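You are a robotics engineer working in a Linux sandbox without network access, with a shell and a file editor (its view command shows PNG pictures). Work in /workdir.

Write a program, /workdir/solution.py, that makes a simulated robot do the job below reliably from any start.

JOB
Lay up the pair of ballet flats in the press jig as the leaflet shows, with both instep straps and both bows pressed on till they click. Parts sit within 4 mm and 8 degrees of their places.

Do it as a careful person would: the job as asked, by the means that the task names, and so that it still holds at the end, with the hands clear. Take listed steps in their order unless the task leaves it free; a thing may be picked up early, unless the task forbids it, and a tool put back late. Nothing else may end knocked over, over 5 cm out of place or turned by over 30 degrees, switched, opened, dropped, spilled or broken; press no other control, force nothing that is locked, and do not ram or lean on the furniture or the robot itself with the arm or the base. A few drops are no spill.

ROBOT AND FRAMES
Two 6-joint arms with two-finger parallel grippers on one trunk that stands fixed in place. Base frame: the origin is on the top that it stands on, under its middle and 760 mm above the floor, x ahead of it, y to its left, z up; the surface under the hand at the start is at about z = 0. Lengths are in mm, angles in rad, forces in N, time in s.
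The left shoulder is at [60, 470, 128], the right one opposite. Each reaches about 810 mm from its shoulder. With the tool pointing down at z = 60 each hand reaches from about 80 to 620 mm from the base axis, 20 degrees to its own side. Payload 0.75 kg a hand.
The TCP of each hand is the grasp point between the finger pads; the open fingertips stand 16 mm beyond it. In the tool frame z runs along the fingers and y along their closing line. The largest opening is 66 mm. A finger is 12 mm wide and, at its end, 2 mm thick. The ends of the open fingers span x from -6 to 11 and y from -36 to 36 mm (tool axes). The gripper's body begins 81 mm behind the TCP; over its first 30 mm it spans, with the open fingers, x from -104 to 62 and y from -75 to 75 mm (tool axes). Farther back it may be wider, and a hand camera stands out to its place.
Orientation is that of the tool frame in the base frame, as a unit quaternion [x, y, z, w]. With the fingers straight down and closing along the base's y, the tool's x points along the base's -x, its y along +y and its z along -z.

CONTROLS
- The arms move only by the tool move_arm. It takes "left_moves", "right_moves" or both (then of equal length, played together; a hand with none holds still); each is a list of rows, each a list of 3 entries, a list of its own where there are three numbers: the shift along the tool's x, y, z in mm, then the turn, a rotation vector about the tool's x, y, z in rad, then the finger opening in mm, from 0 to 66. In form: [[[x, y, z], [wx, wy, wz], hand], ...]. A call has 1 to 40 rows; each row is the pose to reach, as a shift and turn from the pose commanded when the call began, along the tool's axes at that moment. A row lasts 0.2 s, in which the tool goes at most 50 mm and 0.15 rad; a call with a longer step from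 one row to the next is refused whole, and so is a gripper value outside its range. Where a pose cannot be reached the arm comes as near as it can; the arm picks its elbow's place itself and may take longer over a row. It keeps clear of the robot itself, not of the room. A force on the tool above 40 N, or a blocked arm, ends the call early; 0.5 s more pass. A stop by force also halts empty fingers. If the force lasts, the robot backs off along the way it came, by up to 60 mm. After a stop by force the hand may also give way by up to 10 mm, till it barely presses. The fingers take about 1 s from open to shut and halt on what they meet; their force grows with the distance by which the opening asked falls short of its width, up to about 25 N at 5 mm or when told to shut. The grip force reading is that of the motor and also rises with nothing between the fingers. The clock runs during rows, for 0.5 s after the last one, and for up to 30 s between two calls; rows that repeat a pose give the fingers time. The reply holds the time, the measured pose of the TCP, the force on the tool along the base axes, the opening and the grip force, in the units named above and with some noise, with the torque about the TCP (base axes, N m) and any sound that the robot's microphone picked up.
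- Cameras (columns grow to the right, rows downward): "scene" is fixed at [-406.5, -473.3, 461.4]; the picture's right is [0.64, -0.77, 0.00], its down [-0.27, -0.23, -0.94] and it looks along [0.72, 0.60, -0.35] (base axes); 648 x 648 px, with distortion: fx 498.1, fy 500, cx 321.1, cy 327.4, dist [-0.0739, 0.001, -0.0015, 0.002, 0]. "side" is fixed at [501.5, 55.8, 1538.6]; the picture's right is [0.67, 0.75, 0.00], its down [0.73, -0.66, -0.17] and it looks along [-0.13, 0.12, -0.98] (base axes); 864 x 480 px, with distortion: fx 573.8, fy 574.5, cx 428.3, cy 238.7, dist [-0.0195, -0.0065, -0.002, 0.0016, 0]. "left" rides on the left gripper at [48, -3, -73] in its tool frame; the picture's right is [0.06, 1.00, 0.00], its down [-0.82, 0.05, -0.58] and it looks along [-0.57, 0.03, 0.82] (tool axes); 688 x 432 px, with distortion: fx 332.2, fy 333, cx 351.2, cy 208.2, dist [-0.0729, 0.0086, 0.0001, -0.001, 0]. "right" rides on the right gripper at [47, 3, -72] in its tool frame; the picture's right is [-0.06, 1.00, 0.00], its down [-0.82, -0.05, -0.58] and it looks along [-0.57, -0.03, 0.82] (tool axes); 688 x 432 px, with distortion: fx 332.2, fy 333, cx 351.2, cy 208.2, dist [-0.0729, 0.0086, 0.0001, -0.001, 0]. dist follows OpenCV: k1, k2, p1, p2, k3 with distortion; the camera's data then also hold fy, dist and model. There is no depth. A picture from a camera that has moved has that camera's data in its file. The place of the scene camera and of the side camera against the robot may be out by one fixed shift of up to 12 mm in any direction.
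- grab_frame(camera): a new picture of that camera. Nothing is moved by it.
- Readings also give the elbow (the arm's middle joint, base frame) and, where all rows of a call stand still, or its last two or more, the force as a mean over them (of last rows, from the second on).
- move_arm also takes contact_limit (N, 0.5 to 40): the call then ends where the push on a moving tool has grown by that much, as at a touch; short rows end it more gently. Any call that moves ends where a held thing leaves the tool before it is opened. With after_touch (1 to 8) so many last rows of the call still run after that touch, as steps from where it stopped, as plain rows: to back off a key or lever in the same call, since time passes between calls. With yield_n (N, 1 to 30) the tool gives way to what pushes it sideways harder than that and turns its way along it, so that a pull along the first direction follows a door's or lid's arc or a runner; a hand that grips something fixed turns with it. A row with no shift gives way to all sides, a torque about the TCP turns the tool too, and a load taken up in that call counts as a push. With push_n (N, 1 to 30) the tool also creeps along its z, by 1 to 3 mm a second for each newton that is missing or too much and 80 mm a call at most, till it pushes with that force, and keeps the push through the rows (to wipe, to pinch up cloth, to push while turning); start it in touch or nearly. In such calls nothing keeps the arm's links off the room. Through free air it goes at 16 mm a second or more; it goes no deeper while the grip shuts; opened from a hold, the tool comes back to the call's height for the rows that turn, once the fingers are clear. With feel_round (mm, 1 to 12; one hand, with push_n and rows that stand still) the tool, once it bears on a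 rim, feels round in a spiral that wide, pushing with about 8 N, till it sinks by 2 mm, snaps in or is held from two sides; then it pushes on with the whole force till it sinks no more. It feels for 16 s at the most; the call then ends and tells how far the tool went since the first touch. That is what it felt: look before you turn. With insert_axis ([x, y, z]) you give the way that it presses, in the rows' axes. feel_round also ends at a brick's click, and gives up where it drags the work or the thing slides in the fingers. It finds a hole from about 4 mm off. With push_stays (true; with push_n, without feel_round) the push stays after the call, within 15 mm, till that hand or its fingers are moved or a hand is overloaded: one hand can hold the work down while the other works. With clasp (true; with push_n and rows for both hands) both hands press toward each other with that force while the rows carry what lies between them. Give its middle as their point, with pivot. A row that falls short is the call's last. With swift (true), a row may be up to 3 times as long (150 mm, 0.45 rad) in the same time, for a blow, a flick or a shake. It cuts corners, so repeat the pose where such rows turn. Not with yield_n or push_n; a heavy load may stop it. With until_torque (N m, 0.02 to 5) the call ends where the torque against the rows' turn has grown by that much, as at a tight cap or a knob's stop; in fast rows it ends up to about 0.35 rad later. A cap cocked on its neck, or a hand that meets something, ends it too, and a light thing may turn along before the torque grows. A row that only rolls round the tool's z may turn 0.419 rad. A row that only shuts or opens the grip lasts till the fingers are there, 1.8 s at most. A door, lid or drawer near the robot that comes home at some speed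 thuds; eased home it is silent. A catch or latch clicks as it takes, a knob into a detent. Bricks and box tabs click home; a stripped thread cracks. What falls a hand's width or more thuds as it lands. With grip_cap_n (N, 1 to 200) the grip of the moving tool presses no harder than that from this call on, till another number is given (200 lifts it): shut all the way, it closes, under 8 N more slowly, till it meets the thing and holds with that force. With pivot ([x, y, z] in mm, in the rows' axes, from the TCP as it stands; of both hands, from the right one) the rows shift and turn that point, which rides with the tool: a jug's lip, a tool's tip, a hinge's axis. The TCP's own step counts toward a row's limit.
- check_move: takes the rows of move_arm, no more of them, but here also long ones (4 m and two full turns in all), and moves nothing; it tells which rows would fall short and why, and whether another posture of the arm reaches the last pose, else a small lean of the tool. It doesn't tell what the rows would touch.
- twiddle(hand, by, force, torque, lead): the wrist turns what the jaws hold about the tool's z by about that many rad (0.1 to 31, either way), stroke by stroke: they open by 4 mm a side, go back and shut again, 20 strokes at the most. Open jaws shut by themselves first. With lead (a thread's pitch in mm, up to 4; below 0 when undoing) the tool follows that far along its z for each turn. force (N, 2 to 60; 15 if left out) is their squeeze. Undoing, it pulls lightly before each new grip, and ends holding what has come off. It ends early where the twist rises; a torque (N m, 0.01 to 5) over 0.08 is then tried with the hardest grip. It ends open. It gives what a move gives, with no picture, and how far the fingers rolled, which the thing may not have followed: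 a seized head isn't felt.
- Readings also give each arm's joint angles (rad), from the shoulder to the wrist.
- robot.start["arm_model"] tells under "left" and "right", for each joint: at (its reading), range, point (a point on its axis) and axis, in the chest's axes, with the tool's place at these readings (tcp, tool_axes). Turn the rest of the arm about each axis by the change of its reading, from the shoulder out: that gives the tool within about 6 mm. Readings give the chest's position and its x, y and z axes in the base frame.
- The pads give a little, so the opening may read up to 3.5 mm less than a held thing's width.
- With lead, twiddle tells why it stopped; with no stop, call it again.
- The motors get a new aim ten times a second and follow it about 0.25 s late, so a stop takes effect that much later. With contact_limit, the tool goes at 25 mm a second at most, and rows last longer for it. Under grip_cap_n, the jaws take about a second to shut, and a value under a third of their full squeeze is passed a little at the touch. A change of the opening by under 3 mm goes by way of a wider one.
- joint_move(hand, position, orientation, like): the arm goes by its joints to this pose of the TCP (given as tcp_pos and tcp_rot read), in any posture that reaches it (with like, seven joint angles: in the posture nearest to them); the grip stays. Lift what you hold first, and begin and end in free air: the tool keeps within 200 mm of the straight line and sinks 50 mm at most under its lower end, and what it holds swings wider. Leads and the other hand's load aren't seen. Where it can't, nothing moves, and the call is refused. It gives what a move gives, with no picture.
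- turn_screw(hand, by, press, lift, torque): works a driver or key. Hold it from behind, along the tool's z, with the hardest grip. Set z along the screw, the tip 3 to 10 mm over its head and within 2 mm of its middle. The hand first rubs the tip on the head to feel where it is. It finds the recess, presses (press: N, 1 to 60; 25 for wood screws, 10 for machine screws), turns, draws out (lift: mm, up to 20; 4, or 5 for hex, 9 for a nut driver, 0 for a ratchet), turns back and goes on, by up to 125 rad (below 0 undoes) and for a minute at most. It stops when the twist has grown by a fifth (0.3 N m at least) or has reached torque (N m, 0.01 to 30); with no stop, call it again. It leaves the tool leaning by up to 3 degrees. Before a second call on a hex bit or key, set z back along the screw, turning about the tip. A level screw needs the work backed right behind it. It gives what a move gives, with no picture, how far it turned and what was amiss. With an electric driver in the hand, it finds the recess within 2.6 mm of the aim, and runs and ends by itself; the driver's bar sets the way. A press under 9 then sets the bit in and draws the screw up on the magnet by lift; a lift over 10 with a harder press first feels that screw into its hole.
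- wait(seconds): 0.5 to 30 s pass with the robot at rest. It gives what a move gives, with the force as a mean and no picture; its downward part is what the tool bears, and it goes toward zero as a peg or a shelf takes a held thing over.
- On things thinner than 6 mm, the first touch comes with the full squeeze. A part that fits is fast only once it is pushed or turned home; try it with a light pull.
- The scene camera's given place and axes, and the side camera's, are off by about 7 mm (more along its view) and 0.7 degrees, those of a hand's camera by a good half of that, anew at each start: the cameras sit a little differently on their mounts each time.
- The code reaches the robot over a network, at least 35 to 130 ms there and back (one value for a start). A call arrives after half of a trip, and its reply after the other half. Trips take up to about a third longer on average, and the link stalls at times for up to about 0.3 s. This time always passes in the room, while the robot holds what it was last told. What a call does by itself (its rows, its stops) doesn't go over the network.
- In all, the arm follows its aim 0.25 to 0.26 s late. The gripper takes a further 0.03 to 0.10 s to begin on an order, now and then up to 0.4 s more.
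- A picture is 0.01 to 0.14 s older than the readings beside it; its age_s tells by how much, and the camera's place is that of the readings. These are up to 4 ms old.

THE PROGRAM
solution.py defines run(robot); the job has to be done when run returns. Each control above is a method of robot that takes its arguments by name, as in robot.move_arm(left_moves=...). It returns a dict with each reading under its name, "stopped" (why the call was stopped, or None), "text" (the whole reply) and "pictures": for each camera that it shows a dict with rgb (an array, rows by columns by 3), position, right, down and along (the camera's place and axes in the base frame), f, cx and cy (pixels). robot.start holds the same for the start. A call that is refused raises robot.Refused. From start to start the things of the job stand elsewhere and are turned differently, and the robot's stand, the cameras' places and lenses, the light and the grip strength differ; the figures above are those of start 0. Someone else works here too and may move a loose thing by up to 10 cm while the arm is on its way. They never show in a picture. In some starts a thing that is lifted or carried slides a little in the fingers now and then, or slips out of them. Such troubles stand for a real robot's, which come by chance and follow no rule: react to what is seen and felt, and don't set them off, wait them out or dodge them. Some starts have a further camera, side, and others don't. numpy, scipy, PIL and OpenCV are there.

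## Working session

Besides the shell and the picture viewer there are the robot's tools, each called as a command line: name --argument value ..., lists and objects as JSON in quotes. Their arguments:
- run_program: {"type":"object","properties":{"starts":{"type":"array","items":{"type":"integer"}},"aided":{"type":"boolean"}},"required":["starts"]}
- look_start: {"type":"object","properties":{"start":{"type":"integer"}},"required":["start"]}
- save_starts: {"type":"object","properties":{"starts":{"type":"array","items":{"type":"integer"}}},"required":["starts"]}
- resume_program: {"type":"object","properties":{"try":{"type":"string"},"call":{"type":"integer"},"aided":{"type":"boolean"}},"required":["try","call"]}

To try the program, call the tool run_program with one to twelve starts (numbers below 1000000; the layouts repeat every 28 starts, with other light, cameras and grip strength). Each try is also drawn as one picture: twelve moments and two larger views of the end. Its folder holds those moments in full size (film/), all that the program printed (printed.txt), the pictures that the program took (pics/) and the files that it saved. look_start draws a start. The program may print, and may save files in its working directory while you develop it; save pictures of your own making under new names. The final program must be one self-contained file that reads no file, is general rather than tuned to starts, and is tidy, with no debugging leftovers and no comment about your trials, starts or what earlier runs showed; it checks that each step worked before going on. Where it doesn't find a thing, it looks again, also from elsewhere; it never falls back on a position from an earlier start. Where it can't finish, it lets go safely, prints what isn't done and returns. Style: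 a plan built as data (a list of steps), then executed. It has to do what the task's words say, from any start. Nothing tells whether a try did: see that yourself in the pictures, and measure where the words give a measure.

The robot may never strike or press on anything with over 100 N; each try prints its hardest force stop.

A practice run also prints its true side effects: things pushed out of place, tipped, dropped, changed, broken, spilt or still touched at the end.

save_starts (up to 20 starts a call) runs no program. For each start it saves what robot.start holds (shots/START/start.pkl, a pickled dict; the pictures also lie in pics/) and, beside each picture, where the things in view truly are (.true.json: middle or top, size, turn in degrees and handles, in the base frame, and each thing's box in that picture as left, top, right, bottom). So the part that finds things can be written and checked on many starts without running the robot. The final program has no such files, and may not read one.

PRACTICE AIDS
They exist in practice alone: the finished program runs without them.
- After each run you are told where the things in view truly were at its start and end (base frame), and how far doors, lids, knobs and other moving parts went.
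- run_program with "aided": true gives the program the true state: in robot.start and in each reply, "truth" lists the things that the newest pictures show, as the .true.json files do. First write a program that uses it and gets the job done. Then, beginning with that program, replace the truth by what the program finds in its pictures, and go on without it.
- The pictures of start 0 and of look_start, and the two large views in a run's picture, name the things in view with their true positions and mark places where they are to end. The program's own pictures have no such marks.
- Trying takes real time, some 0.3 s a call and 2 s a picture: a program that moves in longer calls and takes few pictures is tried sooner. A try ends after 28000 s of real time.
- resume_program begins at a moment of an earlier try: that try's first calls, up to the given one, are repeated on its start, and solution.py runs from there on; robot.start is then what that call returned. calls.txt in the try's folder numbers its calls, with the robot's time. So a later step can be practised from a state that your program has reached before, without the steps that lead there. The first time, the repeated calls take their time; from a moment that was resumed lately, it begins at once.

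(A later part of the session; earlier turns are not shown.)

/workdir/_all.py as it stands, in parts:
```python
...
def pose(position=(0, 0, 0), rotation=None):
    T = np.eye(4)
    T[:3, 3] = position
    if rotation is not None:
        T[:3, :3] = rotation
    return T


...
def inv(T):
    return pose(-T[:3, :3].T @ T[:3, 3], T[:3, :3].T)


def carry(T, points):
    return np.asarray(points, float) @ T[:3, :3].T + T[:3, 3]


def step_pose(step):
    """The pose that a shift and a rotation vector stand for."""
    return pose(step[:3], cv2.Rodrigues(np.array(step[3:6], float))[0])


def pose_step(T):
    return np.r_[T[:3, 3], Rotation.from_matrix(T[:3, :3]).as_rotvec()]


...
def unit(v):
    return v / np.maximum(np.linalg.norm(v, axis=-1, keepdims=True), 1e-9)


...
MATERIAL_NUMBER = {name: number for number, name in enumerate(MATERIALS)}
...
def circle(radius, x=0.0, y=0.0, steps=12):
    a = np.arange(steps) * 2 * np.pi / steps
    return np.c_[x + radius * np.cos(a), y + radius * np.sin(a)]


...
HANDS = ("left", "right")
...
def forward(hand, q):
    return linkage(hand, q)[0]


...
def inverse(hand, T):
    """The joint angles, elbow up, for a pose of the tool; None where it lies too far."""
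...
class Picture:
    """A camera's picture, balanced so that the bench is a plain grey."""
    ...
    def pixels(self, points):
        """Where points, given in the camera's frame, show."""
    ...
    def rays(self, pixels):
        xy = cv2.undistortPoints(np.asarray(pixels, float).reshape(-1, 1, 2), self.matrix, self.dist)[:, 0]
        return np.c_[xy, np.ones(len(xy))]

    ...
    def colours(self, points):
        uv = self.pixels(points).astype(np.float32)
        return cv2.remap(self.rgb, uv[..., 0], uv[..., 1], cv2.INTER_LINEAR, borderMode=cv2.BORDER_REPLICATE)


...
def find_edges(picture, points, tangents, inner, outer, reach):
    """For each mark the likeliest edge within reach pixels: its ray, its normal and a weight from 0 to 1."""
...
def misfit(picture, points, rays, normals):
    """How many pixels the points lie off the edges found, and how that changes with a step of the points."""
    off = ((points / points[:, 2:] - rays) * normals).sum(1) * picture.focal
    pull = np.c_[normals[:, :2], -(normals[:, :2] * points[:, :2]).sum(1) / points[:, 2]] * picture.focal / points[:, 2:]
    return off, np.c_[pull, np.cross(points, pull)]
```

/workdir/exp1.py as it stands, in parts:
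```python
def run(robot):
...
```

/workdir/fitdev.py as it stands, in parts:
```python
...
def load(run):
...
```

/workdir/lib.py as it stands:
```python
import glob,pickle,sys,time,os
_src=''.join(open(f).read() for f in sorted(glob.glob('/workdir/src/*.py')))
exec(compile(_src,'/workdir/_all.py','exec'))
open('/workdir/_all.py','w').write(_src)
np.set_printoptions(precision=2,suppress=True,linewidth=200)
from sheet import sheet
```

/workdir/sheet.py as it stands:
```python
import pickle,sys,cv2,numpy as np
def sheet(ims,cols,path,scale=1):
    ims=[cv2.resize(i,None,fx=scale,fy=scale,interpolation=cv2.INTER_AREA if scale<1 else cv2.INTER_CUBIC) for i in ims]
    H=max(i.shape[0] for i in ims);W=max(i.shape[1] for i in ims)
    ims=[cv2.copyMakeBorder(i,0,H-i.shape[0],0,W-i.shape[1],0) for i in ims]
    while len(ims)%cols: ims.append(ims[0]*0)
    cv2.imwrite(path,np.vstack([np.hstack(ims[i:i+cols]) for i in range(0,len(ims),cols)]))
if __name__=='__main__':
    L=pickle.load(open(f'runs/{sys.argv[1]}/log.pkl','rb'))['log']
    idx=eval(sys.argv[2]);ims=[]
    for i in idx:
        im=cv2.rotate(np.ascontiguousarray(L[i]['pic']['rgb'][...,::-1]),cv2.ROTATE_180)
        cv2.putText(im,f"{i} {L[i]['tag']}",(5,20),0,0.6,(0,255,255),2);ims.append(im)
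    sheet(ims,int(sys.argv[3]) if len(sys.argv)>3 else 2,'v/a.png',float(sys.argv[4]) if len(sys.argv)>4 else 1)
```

View /workdir/v/a.png

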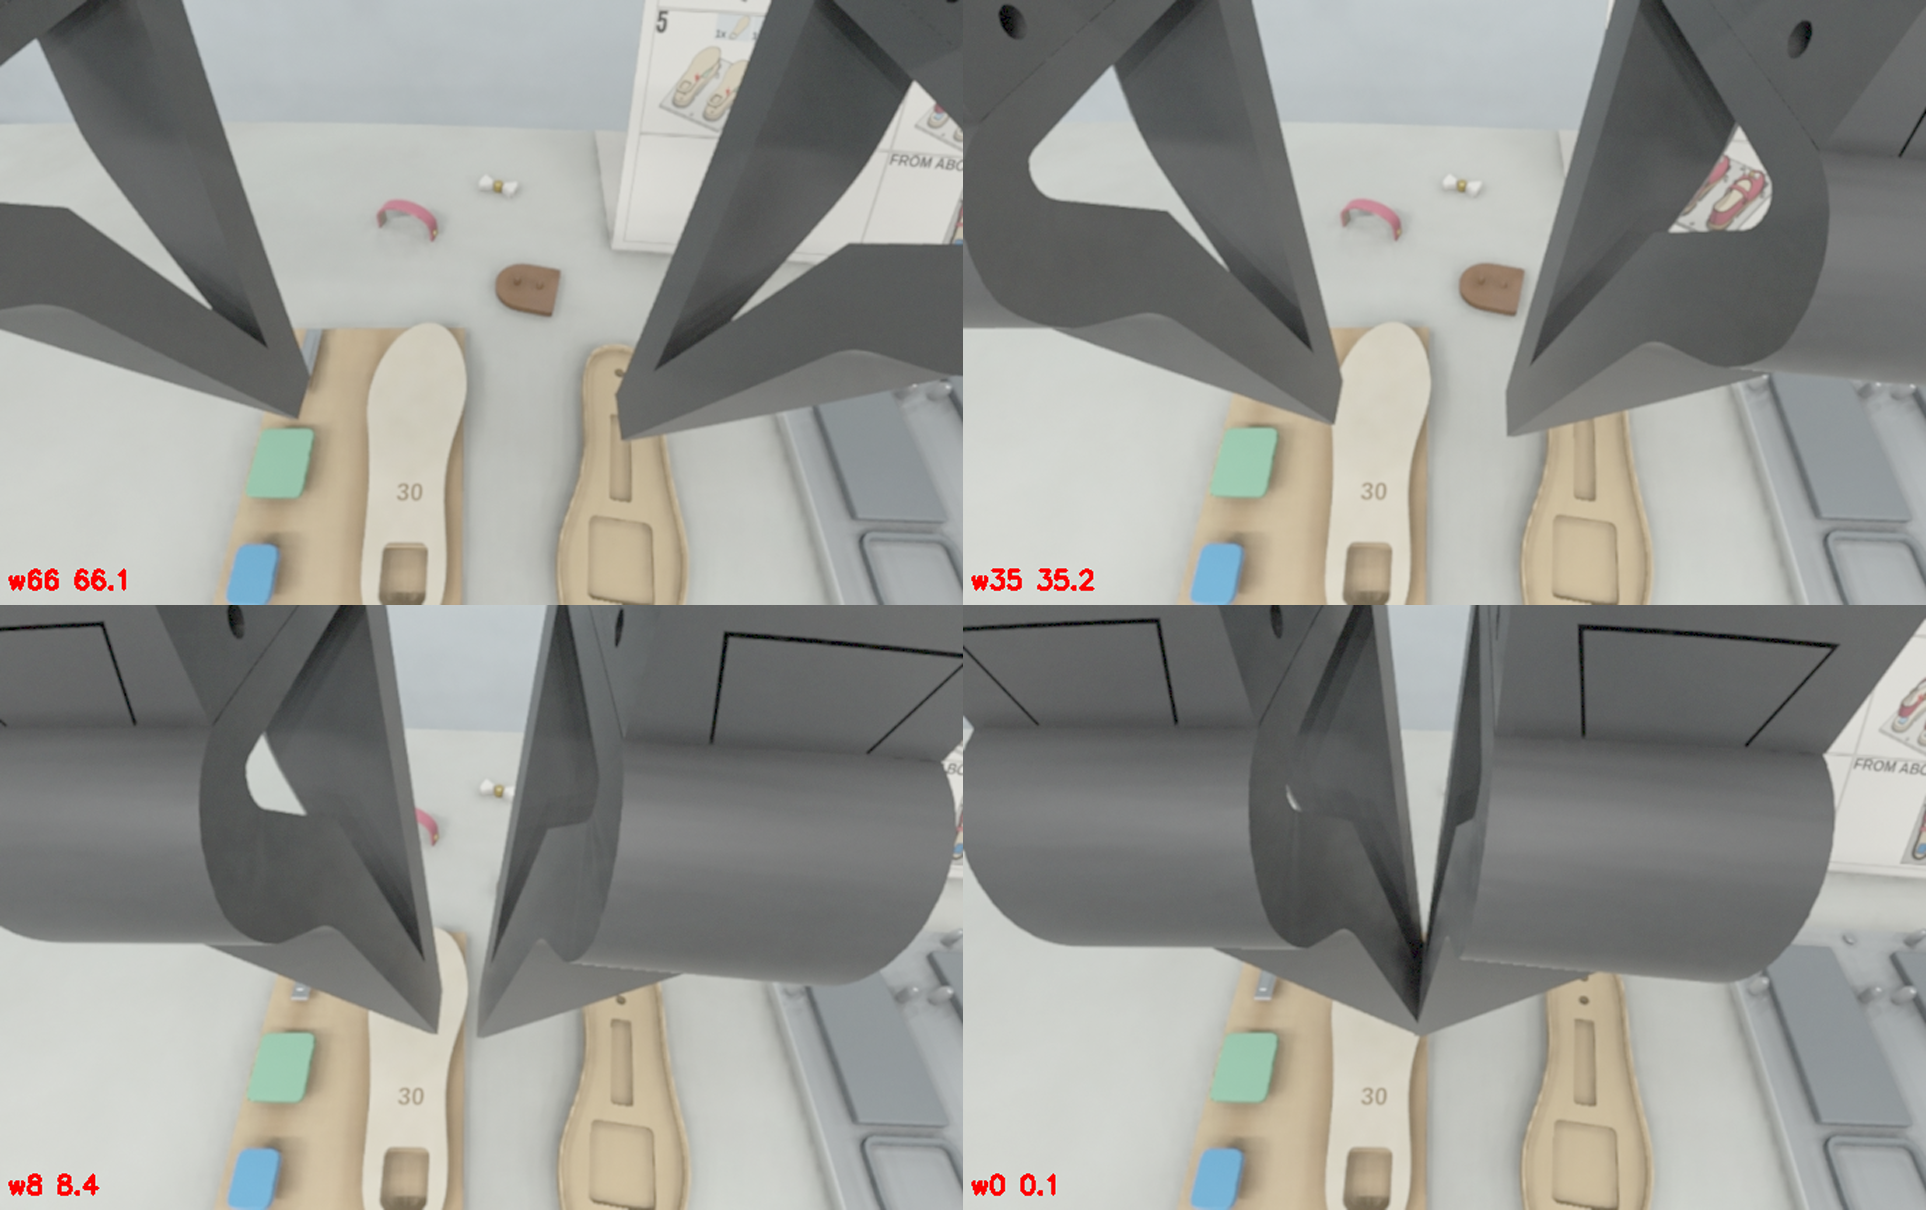

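```bash
cd /workdir && cat > fing.py <<'EOF'
from lib import *
from scipy.optimize import least_squares
np.set_printoptions(precision=2)
D={}
for run in('007_start27','007_start26'):
    for e in pickle.load(open(f'runs/{run}/log.pkl','rb'))['log']:
        h=e['cam'];e['P']=Picture(e['pic']);e['w']=e['read'][h+'_gripper_width']
        e['M']=inv(forward(h,np.delete(np.array(e['read'][h+'_joint angles']),2)))@e['P'].given_pose
        D.setdefault((run[-2:],h),[]).append(e)
keys=list(D)
M0={k:step_pose(np.mean([pose_step(e['M']) for e in D[k]],0)) for k in keys}
for k in keys: print(k,pose_step(M0[k]).round(3).tolist(),np.std([pose_step(e['M']) for e in D[k]],0))
kin={('27','left'):np.array([-2.2,5.8,2.2,0,-.0007,-.0012]),('27','right'):np.array([2.1,4.0,-2.3,-.0066,.0061,.0019])}
# manual triangulation
pts={'A':[(299,417),(372,423),(437,428)],'B':[(309,372),(379,380),(441,385)],'C':[(45,305),(195,313),(330,321)],'D':[(68,208),(205,211),None],'F':[(265,346),(348,350),(423,356)],
 'cylL':[None,(110,326),(275,338)],'cylR':[None,(5,125),(215,120)]}
k=('27','left');M=M0[k]@step_pose(kin[k]);E=[D[k][i] for i in(1,3,5)]
def tri(p):
    def f(x):
        return np.concatenate([e['P'].pixels(carry(inv(M),x+[0,e['w']/2,0]))-(np.array([687,431])-(np.array(u)+.5)/1.4+.5) for e,u in zip(E,p) if u is not None])
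    r=least_squares(f,[0,0,0.]);return r.x,r.fun
for n,p in pts.items(): print(n,*tri(p))
def onplane(e,u,axis,val):
    r=e['P'].rays([np.array([687,431])-(np.array(u)+.5)/1.4+.5])[0];d=M[:3,:3]@r;t=(val-M[axis,3])/d[axis];return M[:3,3]+d*t-[0,e['w']/2,0]
for z in(-20,-30,-40,-50): print(z,'top',[onplane(e,u,2,z) for e,u in zip(E,[(184,0),(289,0),(387,0)])],'near',onplane(E[0],(0,328),2,z),onplane(E[2],(205,340),2,z))
EOF
python3 fing.py
```

```text
('27', 'left') [47.77, -3.187, -72.243, -0.492, -0.462, 1.46] [0.07 0.12 0.25 0.   0.   0.  ]
('27', 'right') [48.018, 2.335, -73.661, -0.472, -0.497, 1.576] [0.1  0.09 0.32 0.   0.   0.  ]
('26', 'left') [48.554, -2.91, -72.888, -0.493, -0.461, 1.459] [0.13 0.25 0.17 0.   0.   0.  ]
('26', 'right') [47.839, 3.681, -73.621, -0.472, -0.498, 1.575] [0.21 0.08 0.26 0.   0.   0.  ]
A [ 6.99 -0.33 16.52] [ 0.06 -0.67 -0.02  0.01 -0.03  0.64]
B [-2.48 -0.33 15.5 ] [ 0.1  -2.11  0.04  0.54 -0.12  1.53]
C [ 19.23   4.57 -39.56] [-1.29 -0.19  2.45 -0.12 -1.22  0.29]
D [  9.42   5.61 -43.05] [ 0.   -0.05 -0.    0.05]
F [ 1.3   1.59 -2.65] [ 0.09 -0.04 -0.14 -0.64  0.06  0.68]
cylL [ 24.67   6.13 -45.3 ] [ 0.05 -0.82 -0.04  0.78]
cylR [ 20.04   5.98 -59.84] [ 0.02  1.    0.   -0.93]
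-20 top [array([-106.45,   58.15,  -20.  ]), array([-104.37,   39.5 ,  -20.  ]), array([-104.  ,   23.64,  -20.  ])] near [ 10.94  34.33 -20.  ] [ 10.75  29.67 -20.  ]
-30 top [array([-78.92,  40.26, -30.  ]), array([-77.22,  27.95, -30.  ]), array([-76.92,  17.53, -30.  ])] near [ 16.65  20.87 -30.  ] [ 16.49  22.44 -30.  ]
-40 top [array([-51.38,  22.37, -40.  ]), array([-50.07,  16.4 , -40.  ]), array([-49.84,  11.42, -40.  ])] near [ 22.35   7.41 -40.  ] [ 22.24  15.21 -40.  ]
-50 top [array([-23.85,   4.48, -50.  ]), array([-22.92,   4.85, -50.  ]), array([-22.76,   5.31, -50.  ])] near [ 28.06  -6.06 -50.  ] [ 27.98   7.97 -50.  ]
```

```bash
cd /workdir && cat > t.py <<'EOF'
from lib import *
np.set_printoptions(precision=3)
for h in HANDS:
    A=[];B=[]
    for s in range(28):
        r=pickle.load(open(f'shots/{s}/start.pkl','rb'));G=Picture(r['pictures'][h]).given_pose
        A.append(pose_step(inv(forward(h,np.delete(r[h+'_joint angles'],2)))@G))
        B.append(pose_step(inv(pose(r[h+'_tcp_pos'],Rotation.from_quat(r[h+'_tcp_rot']).as_matrix()))@G))
    print(h,np.mean(A,0).round(4).tolist(),np.std(A,0),np.mean(B,0),np.std(B,0));print(np.array(A)[:6])
print(r['pictures'][h]['position'],r['pictures'][h]['right'],[ (pickle.load(open(f'shots/{s}/start.pkl','rb'))['pictures']['left']['f']) for s in range(8)])
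for run in ('004_start0','006_start27'):
  L=pickle.load(open(f'runs/{run}/log.pkl','rb'))['log']
  for h in HANDS:
    E=[e for e in L if e['cam']==h]
    if E:
        A=[pose_step(inv(forward(h,np.delete(e['read'][h+'_joint angles'],2)))@Picture(e['pic']).given_pose) for e in E]
        print(run,h,np.median(A,0),np.std(A,0))
EOF
python3 t.py
```

```text
left [47.6766, -2.9447, -72.8539, -0.4912, -0.462, 1.4589] [0.823 0.656 0.403 0.001 0.001 0.001] [ 47.592  -2.877 -72.848  -0.49   -0.461   1.459] [0.819 0.636 0.324 0.001 0.001 0.001]
[[ 47.167  -3.423 -72.989  -0.492  -0.462   1.457]
 [ 47.17   -3.681 -73.076  -0.492  -0.465   1.46 ]
 [ 49.375  -3.494 -73.187  -0.49   -0.464   1.46 ]
 [ 46.225  -4.03  -71.13   -0.492  -0.462   1.461]
 [ 46.871  -2.656 -72.643  -0.491  -0.461   1.461]
 [ 48.17   -2.481 -72.892  -0.492  -0.465   1.459]]
right [47.7026, 2.7966, -73.5768, -0.4697, -0.4987, 1.5753] [0.609 0.658 0.295 0.001 0.001 0.001] [ 47.666   2.85  -73.553  -0.469  -0.498   1.574] [0.588 0.589 0.25  0.001 0.001 0.001]
[[ 47.9     2.764 -72.585  -0.47   -0.5     1.573]
 [ 48.38    2.071 -73.668  -0.47   -0.499   1.576]
 [ 47.785   3.768 -73.446  -0.47   -0.5     1.576]
 [ 48.393   2.797 -73.782  -0.471  -0.498   1.578]
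 [ 47.091   1.63  -73.652  -0.471  -0.5     1.578]
 [ 47.309   3.444 -73.5    -0.47   -0.5     1.575]]
[ 247.2 -192.6  346.7] [ 0.057  0.998 -0.009] [332.2, 332.2, 332.2, 332.2, 332.2, 332.2, 332.2, 332.2]
004_start0 left [ 47.457  -3.578 -72.912  -0.491  -0.462   1.458] [0.585 0.452 0.301 0.001 0.001 0.001]
006_start27 left [ 48.29   -2.918 -72.391  -0.492  -0.461   1.459] [0.518 0.642 0.318 0.002 0.002 0.001]
006_start27 right [ 48.024   2.596 -73.486  -0.471  -0.498   1.575] [0.356 0.415 0.272 0.002 0.002 0.001]
```

```bash
cd /workdir && cat > cal3.py <<'EOF'
from lib import *
from scipy.optimize import least_squares
C=pickle.load(open('cal27.pkl','rb'))
MM={'left':[47.68,-2.94,-72.85,-0.4912,-0.462,1.4589],'right':[47.70,2.80,-73.58,-0.4697,-0.4987,1.5753]}
for h in HANDS:
    E=[e for e in C if e['h']==h];M=step_pose(np.array(MM[h]))
    for e in E:
        e['qc']=inverse(h,e['given']@inv(M));e['qr']=np.delete(np.array(e['read'][h+'_joint angles']),2)
        e['qt']=inverse(h,pose(e['read'][h+'_tcp_pos'],Rotation.from_quat(e['read'][h+'_tcp_rot']).as_matrix()))
        cov=np.linalg.inv(e['info']+np.eye(6)*1e-4)*1.0+np.diag([.25,.25,.25,.002,.002,.002])**2
        e['W']=np.linalg.cholesky(np.linalg.inv(cov)).T;e['sd']=np.sqrt(np.diag(cov))
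    E=[e for e in E if e['sd'][:3].max()<0.5]
    for key in('qc','qr','qt'):
        def model(x,e): return step_pose(x[12:18]*[1,1,1,.001,.001,.001])@forward(h,e[key]+x[:6]/1000)@M@step_pose(x[6:12]*[1,1,1,.001,.001,.001])
        f=lambda x:np.concatenate([e['W']@pose_step(inv(e['T'])@model(x,e)) for e in E]+[x/np.r_[[60]*6,[4]*3,[10]*3,[8]*6]])
        r=least_squares(f,np.zeros(18),loss='soft_l1');x=r.x
        res=np.array([np.r_[(model(x,e)@inv(M))[:3,3]-(e['T']@inv(M))[:3,3],np.degrees(pose_step(inv(e['T'])@model(x,e))[3:])] for e in E])
        print(h,len(E),key,'cost %.0f'%r.cost,'rms',res.std(0),'mad',np.median(np.abs(res),0),x.round(1))
        if key=='qc': print('   mount',pose_step(M@step_pose(x[6:12]*[1,1,1,.001,.001,.001])).round(4).tolist())
    d=np.array([np.r_[e['qr'],(forward(h,e['qc'])-forward(h,e['qr']))[:3,3]] for e in E]);print(d[:25])
EOF
python3 cal3.py
```

```text
left 53 qc cost 175 rms [0.39 0.41 0.56 0.19 0.13 0.23] mad [0.17 0.18 0.19 0.06 0.05 0.05] [ 17.5   2.6  -1.  -47.3 -37.2  51.8  -2.3   5.8   2.2   0.1  -0.7  -1.1  -7.4  -1.5   0.4  -1.6  -0.3   2.2]
   mount [41.543, -4.839, -74.4402, -0.4903, -0.4627, 1.458]
left 53 qr cost 214 rms [0.44 0.5  0.64 0.21 0.14 0.23] mad [0.22 0.27 0.23 0.09 0.07 0.06] [ 17.5   2.2  -0.9 -48.1 -36.4  52.4  -2.1   5.1   1.7   0.5  -0.6  -1.1  -6.7  -1.6  -0.2  -1.   -0.2   2.1]
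left 53 qt cost 192 rms [0.38 0.41 0.55 0.2  0.16 0.24] mad [0.22 0.19 0.19 0.07 0.08 0.05] [ 17.9   2.5  -0.7 -48.2 -37.1  51.7  -2.2   4.9   1.9   1.1  -0.6  -1.1  -6.7  -1.5   0.3  -0.8   0.1   2.1]
[[ 1.09  0.78  0.47  0.17  1.97  1.15 -0.03  0.27 -0.34]
 [ 1.01  0.84  0.61  0.22  1.82  1.05  0.14 -0.1   0.13]
 [ 1.24  0.56  1.19 -0.17  1.35  1.26  0.57  0.58 -0.56]
 [ 1.1   0.61  1.13 -0.01  1.4   0.76 -0.33  0.16 -0.17]
 [ 1.15  0.3   1.52 -0.07  1.18  0.39 -0.07  0.55 -1.23]
 [ 1.02  0.46  1.21 -0.    1.48 -0.55  1.1   0.32 -0.12]
 [ 0.95  0.37  1.57  0.18  1.01 -0.7   0.76  0.36 -0.33]
 [ 0.7   0.08  2.07  0.73  0.71 -1.36  0.43  0.54 -1.64]
 [ 0.86  0.57  1.06  0.17  1.49 -1.51  1.45 -0.17 -0.1 ]
 [ 0.93  0.9   0.47  0.08  1.81 -2.01  1.76  0.24 -0.06]
 [ 1.39  0.51  1.15 -0.1   1.74 -0.36  0.89  0.59 -0.43]
 [ 1.33  0.3   1.58 -0.01  1.27 -0.41  1.07  0.93 -0.65]
 [ 1.1  -0.04  2.25  0.7   0.55 -1.18  1.21  0.46 -0.43]
 [ 1.52 -0.04  2.19 -0.5   0.6   0.92  0.21  0.42 -1.08]
 [ 1.21  0.4   1.37  0.21  1.51  1.    0.17  0.25 -0.59]
 [ 1.45  0.29  1.66 -0.18  1.16  1.34 -0.4  -0.36 -0.61]
 [ 1.76  0.3   1.83 -0.79  1.15  1.97  0.44  0.12 -1.2 ]
 [ 1.44  0.41  1.42 -0.16  1.41  2.17 -0.01 -0.47 -0.57]
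 [ 1.29  0.2   1.71  0.08  1.09  2.65  0.87 -0.73 -0.4 ]
 [ 1.36  0.28  1.52 -0.01  1.33  1.37 -0.75  0.   -0.46]
 [ 1.33  0.27  1.57 -0.01  1.32 -0.41  0.68  0.52 -0.08]
 [ 1.09  0.26  1.68  0.37  1.19 -1.66  1.9   0.71 -1.04]
 [ 1.22  0.38  1.46  0.15  1.39 -2.13  1.57 -0.61 -0.54]
 [ 0.91 -0.02  2.   -0.15  1.07 -2.17  1.29  0.26 -0.41]
 [ 0.59  0.07  1.97  0.29  1.13 -1.81  1.03  0.31 -1.32]]
right 19 qc cost 49 rms [0.36 0.37 0.39 0.12 0.1  0.07] mad [0.09 0.11 0.19 0.09 0.07 0.05] [-11.1   7.6   2.5  34.7  20.9 -41.5   2.    4.   -2.3  -6.4   6.    1.8   5.3  -1.5   2.1   4.6  -2.6   1.8]
   mount [45.6525, 4.7182, -77.7819, -0.4797, -0.499, 1.574]
right 19 qr cost 62 rms [0.49 0.32 0.51 0.14 0.09 0.09] mad [0.28 0.12 0.29 0.06 0.04 0.06] [-11.1   8.3   2.2  34.8  19.9 -41.6   2.3   3.5  -1.5  -6.4   6.3   1.9   4.9  -2.1   3.4   5.4  -2.3   1.7]
right 19 qt cost 58 rms [0.48 0.38 0.32 0.14 0.1  0.11] mad [0.23 0.21 0.27 0.09 0.06 0.08] [-11.2   8.6   3.4  34.9  19.2 -42.8   2.2   3.6  -1.9  -5.8   6.3   1.9   5.   -1.8   3.4   6.1  -2.8   1.7]
[[ 1.09  0.76  0.52  0.16  1.95  1.15 -0.1  -0.46  0.14]
 [ 1.01  0.84  0.63  0.22  1.81  1.05 -0.95 -0.2  -0.77]
 [ 1.24  0.57  1.21 -0.16  1.35  1.26  0.49 -0.4   0.51]
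 [ 1.11  0.62  1.14 -0.01  1.4   0.76 -0.31 -0.13 -0.21]
 [ 1.15  0.31  1.53 -0.07  1.18  0.39 -0.4  -0.21 -0.09]
 [ 1.02  0.47  1.21 -0.    1.48 -0.55 -0.45 -0.49 -0.03]
 [ 0.95  0.38  1.58  0.17  1.02 -0.7  -0.64 -0.49  0.1 ]
 [ 0.85  0.58  1.08  0.17  1.49 -1.51 -0.58 -0.22 -0.38]
 [ 1.17  0.07  1.8   0.24  1.4   1.11 -0.48 -0.19 -0.19]
 [ 1.51  0.02  1.99 -0.19  1.15  1.59  0.04 -0.3   0.03]
 [ 1.35 -0.01  2.   -0.    1.17 -0.22 -0.38 -0.18  0.24]
 [ 1.13 -0.42  2.61  0.57  0.47 -0.9  -0.82 -0.26 -0.2 ]
 [ 0.94  0.13  1.9  -0.15  1.34 -0.59  0.1  -0.55  0.39]
 [ 0.65  0.2   1.78  0.2   1.48  0.59 -0.36 -0.06 -0.18]
 [ 1.08 -0.14  2.31 -0.4   0.87  1.33 -0.06 -0.37 -0.31]
 [ 0.63 -0.14  2.23  0.26  0.93  2.06 -0.22 -0.06 -0.31]
 [ 0.28 -0.02  1.98  0.1   1.53  0.27  0.07 -0.33  0.24]
 [ 0.65 -0.6   2.6  -0.26  0.89  0.79 -0.24 -0.19 -0.44]
 [ 0.61 -0.17  2.23 -0.22  1.26 -0.87 -0.16 -0.47  0.1 ]]
```

```bash
cd /workdir && cat > fing.py <<'EOF'
from lib import *
from scipy.optimize import least_squares
np.set_printoptions(precision=2)
D={}
for run in('007_start27','007_start26'):
    for e in pickle.load(open(f'runs/{run}/log.pkl','rb'))['log']:
        h=e['cam'];e['P']=Picture(e['pic']);e['w']={'rest':66}.get(e['tag']) or float(e['tag'][1:]);e['w']=e['read'][h+'_gripper_width']
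        if e['w']>5: D.setdefault((run[-2:],h),[]).append(e)
keys=list(D)
MM={'left':[47.68,-2.94,-72.85,-0.4912,-0.462,1.4589],'right':[47.70,2.80,-73.58,-0.4697,-0.4987,1.5753]}
M0={k:step_pose(np.array(MM[k[1]])) for k in keys}
M0['27','left']=step_pose(np.array([41.543, -4.839, -74.4402, -0.4903, -0.4627, 1.458]));M0['27','right']=step_pose(np.array([45.6525, 4.7182, -77.7819, -0.4797, -0.499, 1.574]))
F0=np.array([[-23.2,4.9,-50],[-2.5,-.3,15.5],[7,-.3,16.5],[16,23,-29]])
def marks(F,w):
    P=[];T=[]
    for s,f in zip((1,-1),F):
        f=(f+[0,w/2,0])*[1,s,1]
        for a,b,t in((0,1,np.linspace(.1,.97,30)),(1,2,np.linspace(.15,.85,8)),(2,3,np.linspace(.03,.75,24))):
            P.append(f[a]+t[:,None]*(f[b]-f[a]));T.append(np.tile(unit(f[b]-f[a])*s,(len(t),1)))
    return np.vstack(P),np.vstack(T)
def unpack(x):
    F=np.array([F0+x[:12].reshape(4,3),F0+x[:12].reshape(4,3)+x[12:24].reshape(4,3)])
    return F,{k:M0[k]@step_pose(x[24+6*i:30+6*i]*[1,1,1,.001,.001,.001]) for i,k in enumerate(keys)}
x=np.zeros(24+6*len(keys))
sig=np.r_[[3,3,.01,3,3,3,3,3,3,3,3,.01],[float(sys.argv[1])]*12,*[[.3,.3,.3,3,3,3] if k[0]=='27' else [4,4,4,8,8,8] for k in keys]]
for reach in(40,25,12,6,3,3):
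    F,M=unpack(x);obs=[]
    for k in keys:
        Mi=inv(M[k])
        for e in D[k]:
            p,t=marks(F,e['w']);p=carry(Mi,p);t=t@Mi[:3,:3].T
            for flip in(1,):
                rays,nr,w=find_edges(e['P'],p,t*flip,np.full(len(p),MATERIAL_NUMBER['finger']),np.full(len(p),0),reach)
            obs.append((k,e,rays,nr,w))
    def f(x):
        F,M=unpack(x)
        return np.concatenate([misfit(e['P'],carry(inv(M[k]),marks(F,e['w'])[0]),rays,nr)[0]*np.sqrt(w) for k,e,rays,nr,w in obs]+[x/sig])
    r=least_squares(f,x,loss='soft_l1',f_scale=max(.5,reach/6));x=r.x
    w=np.concatenate([o[4] for o in obs]);print(reach,'w',w.mean(),'mad',np.median(np.abs(r.fun[:len(w)][w>.5])))
F,M=unpack(x);print(F);print(x[24:].reshape(-1,6))
for k in keys: print(k,pose_step(M[k]).round(3))
ims=[]
for k,i in((keys[0],1),(keys[0],4),(keys[3],1),(keys[3],5)):
    e=D[k][i];im=np.ascontiguousarray(e['pic']['rgb'][...,::-1])
    for u in e['P'].pixels(carry(inv(M[k]),marks(F,e['w'])[0])): cv2.circle(im,(int(u[0]*8),int(u[1]*8)),8,(0,255,0),-1,cv2.LINE_AA,3)
    ims.append(cv2.rotate(im,cv2.ROTATE_180))
sheet(ims,2,'v/a.png',1.2)
EOF
python3 fing.py 0.01; python3 fing.py 1
```

```text
40 w 0.5691380593052454 mad 14.721685451452586
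25 w 0.495224363079429 mad 7.38275254214553
12 w 0.4003770862989323 mad 4.274681070947119
6 w 0.31600593858876813 mad 2.215835500334126
3 w 0.22994917854716967 mad 1.3041253214843977
3 w 0.23361204803088656 mad 1.2405482271195603
[[[-23.2    3.41 -50.  ]
  [-11.15  11.23  61.93]
  [ 11.64  -1.62   5.82]
  [ 10.42  47.35 -29.  ]]

 [[-23.2    3.41 -50.  ]
  [-11.15  11.23  61.93]
  [ 11.64  -1.62   5.82]
  [ 10.43  47.35 -29.  ]]]
[[  -1.93    0.08   -0.63    1.73   10.3    -4.11]
 [  -0.52   -0.09    0.38   -1.14   12.33    3.68]
 [  -2.54    4.89   -2.24   34.13   17.51  -33.48]
 [  -2.69  -14.5    -1.88 -151.62    7.79   22.29]]
('27', 'left') [ 41.73  -6.78 -75.01  -0.49  -0.45   1.45]
('27', 'right') [ 45.53   4.19 -77.42  -0.49  -0.49   1.57]
('26', 'left') [ 44.82  -5.32 -77.5   -0.47  -0.43   1.43]
('26', 'right') [ 60.78   0.9  -66.77  -0.6   -0.61   1.56]
40 w 0.5691380593052454 mad 14.307855008704202
25 w 0.49671448115897326 mad 7.907691183361537
12 w 0.31910668106706613 mad 3.738405200467852
6 w 0.2548347722838841 mad 2.190052719841331
3 w 0.2038474512256818 mad 1.1917916315959305
3 w 0.207925628598406 mad 1.2145017099220636
[[[-21.5    3.99 -50.  ]
  [-11.35  10.53  61.69]
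  [ 13.56  -3.11   1.89]
  [ 13.59  34.09 -29.  ]]

 [[ 34.47 -27.27 -49.5 ]
  [ 13.3    6.31  65.79]
  [ 14.2   -2.53  -1.05]
  [ 14.15  33.96 -29.41]]]
[[   0.      0.37   -1.57    6.3    -5.01   -6.29]
 [  -1.41   -0.17    0.42   -1.29   24.4    12.59]
 [   6.15   15.81   -1.22  174.42  -58.78  -40.1 ]
 [  -3.92  -11.57  -17.06 -153.33   -2.29    7.4 ]]
('27', 'left') [ 42.15  -4.87 -75.94  -0.48  -0.46   1.46]
('27', 'right') [ 45.63   3.31 -77.33  -0.5   -0.48   1.58]
('26', 'left') [ 35.85   3.93 -82.95  -0.3   -0.39   1.46]
('26', 'right') [ 67.19   0.06 -80.87  -0.59  -0.62   1.55]
```

```bash
cd /workdir && sed -i 's/for flip in(1,):/for flip in(-1,):/' fing.py && python3 fing.py 0.01; python3 fing.py 1
```

```text
40 w 0.9545649927610471 mad 0.7113162725701376
25 w 0.9441954417202184 mad 0.36726616256922895
12 w 0.9276566925254677 mad 0.21850184706383327
6 w 0.9134769199236676 mad 0.13400228050531576
3 w 0.9060648329874172 mad 0.11651322806350449
3 w 0.9046697207172404 mad 0.11537252408182525
[[[-25.93   6.65 -50.  ]
  [ -2.04  -0.13  15.23]
  [  7.99   0.17  16.18]
  [ 16.46  22.22 -29.  ]]

 [[-25.93   6.65 -50.  ]
  [ -2.04  -0.13  15.23]
  [  7.99   0.17  16.18]
  [ 16.46  22.22 -29.  ]]]
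[[ -0.44  -0.06  -0.52   1.3    5.83  -2.76]
 [  0.29   0.04   0.61  -0.72  -2.23  -0.35]
 [  0.24   0.84   1.08  -1.62   4.38 -16.16]
 [ -3.78  -0.71  -7.73  -3.52  -8.25  -1.7 ]]
('27', 'left') [ 41.86  -5.3  -74.83  -0.49  -0.46   1.45]
('27', 'right') [ 45.24   4.99 -77.31  -0.48  -0.5    1.57]
('26', 'left') [ 46.39  -2.62 -72.45  -0.49  -0.46   1.44]
('26', 'right') [ 52.95  -0.67 -79.49  -0.47  -0.51   1.58]
40 w 0.9545649927610471 mad 0.7330934333801401
25 w 0.9443780098909691 mad 0.3460325124574772
12 w 0.9293282907519865 mad 0.22331178407477625
6 w 0.9134045965518562 mad 0.1342189101047778
3 w 0.9049510482170515 mad 0.11592220483955015
3 w 0.9038194971075555 mad 0.11457942187157008
[[[-25.96   6.57 -50.  ]
  [ -2.05  -0.22  15.17]
  [  7.92   0.15  16.29]
  [ 16.29  22.6  -29.  ]]

 [[-25.79   6.72 -50.05]
  [ -1.91  -0.03  15.15]
  [  8.16   0.2   15.94]
  [ 16.72  21.85 -29.14]]]
[[ -0.35  -0.05  -0.61   1.46   3.79  -1.48]
 [  0.37   0.04   0.54  -0.82  -4.06   0.76]
 [  0.29   0.86   0.99  -1.33   2.82 -15.2 ]
 [ -3.76  -0.7   -7.82  -3.49  -9.52  -1.01]]
('27', 'left') [ 41.91  -5.21 -74.91  -0.49  -0.46   1.46]
('27', 'right') [ 45.29   5.07 -77.37  -0.48  -0.5    1.58]
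('26', 'left') [ 46.43  -2.57 -72.54  -0.49  -0.46   1.44]
('26', 'right') [ 52.99  -0.64 -79.56  -0.47  -0.51   1.58]
```

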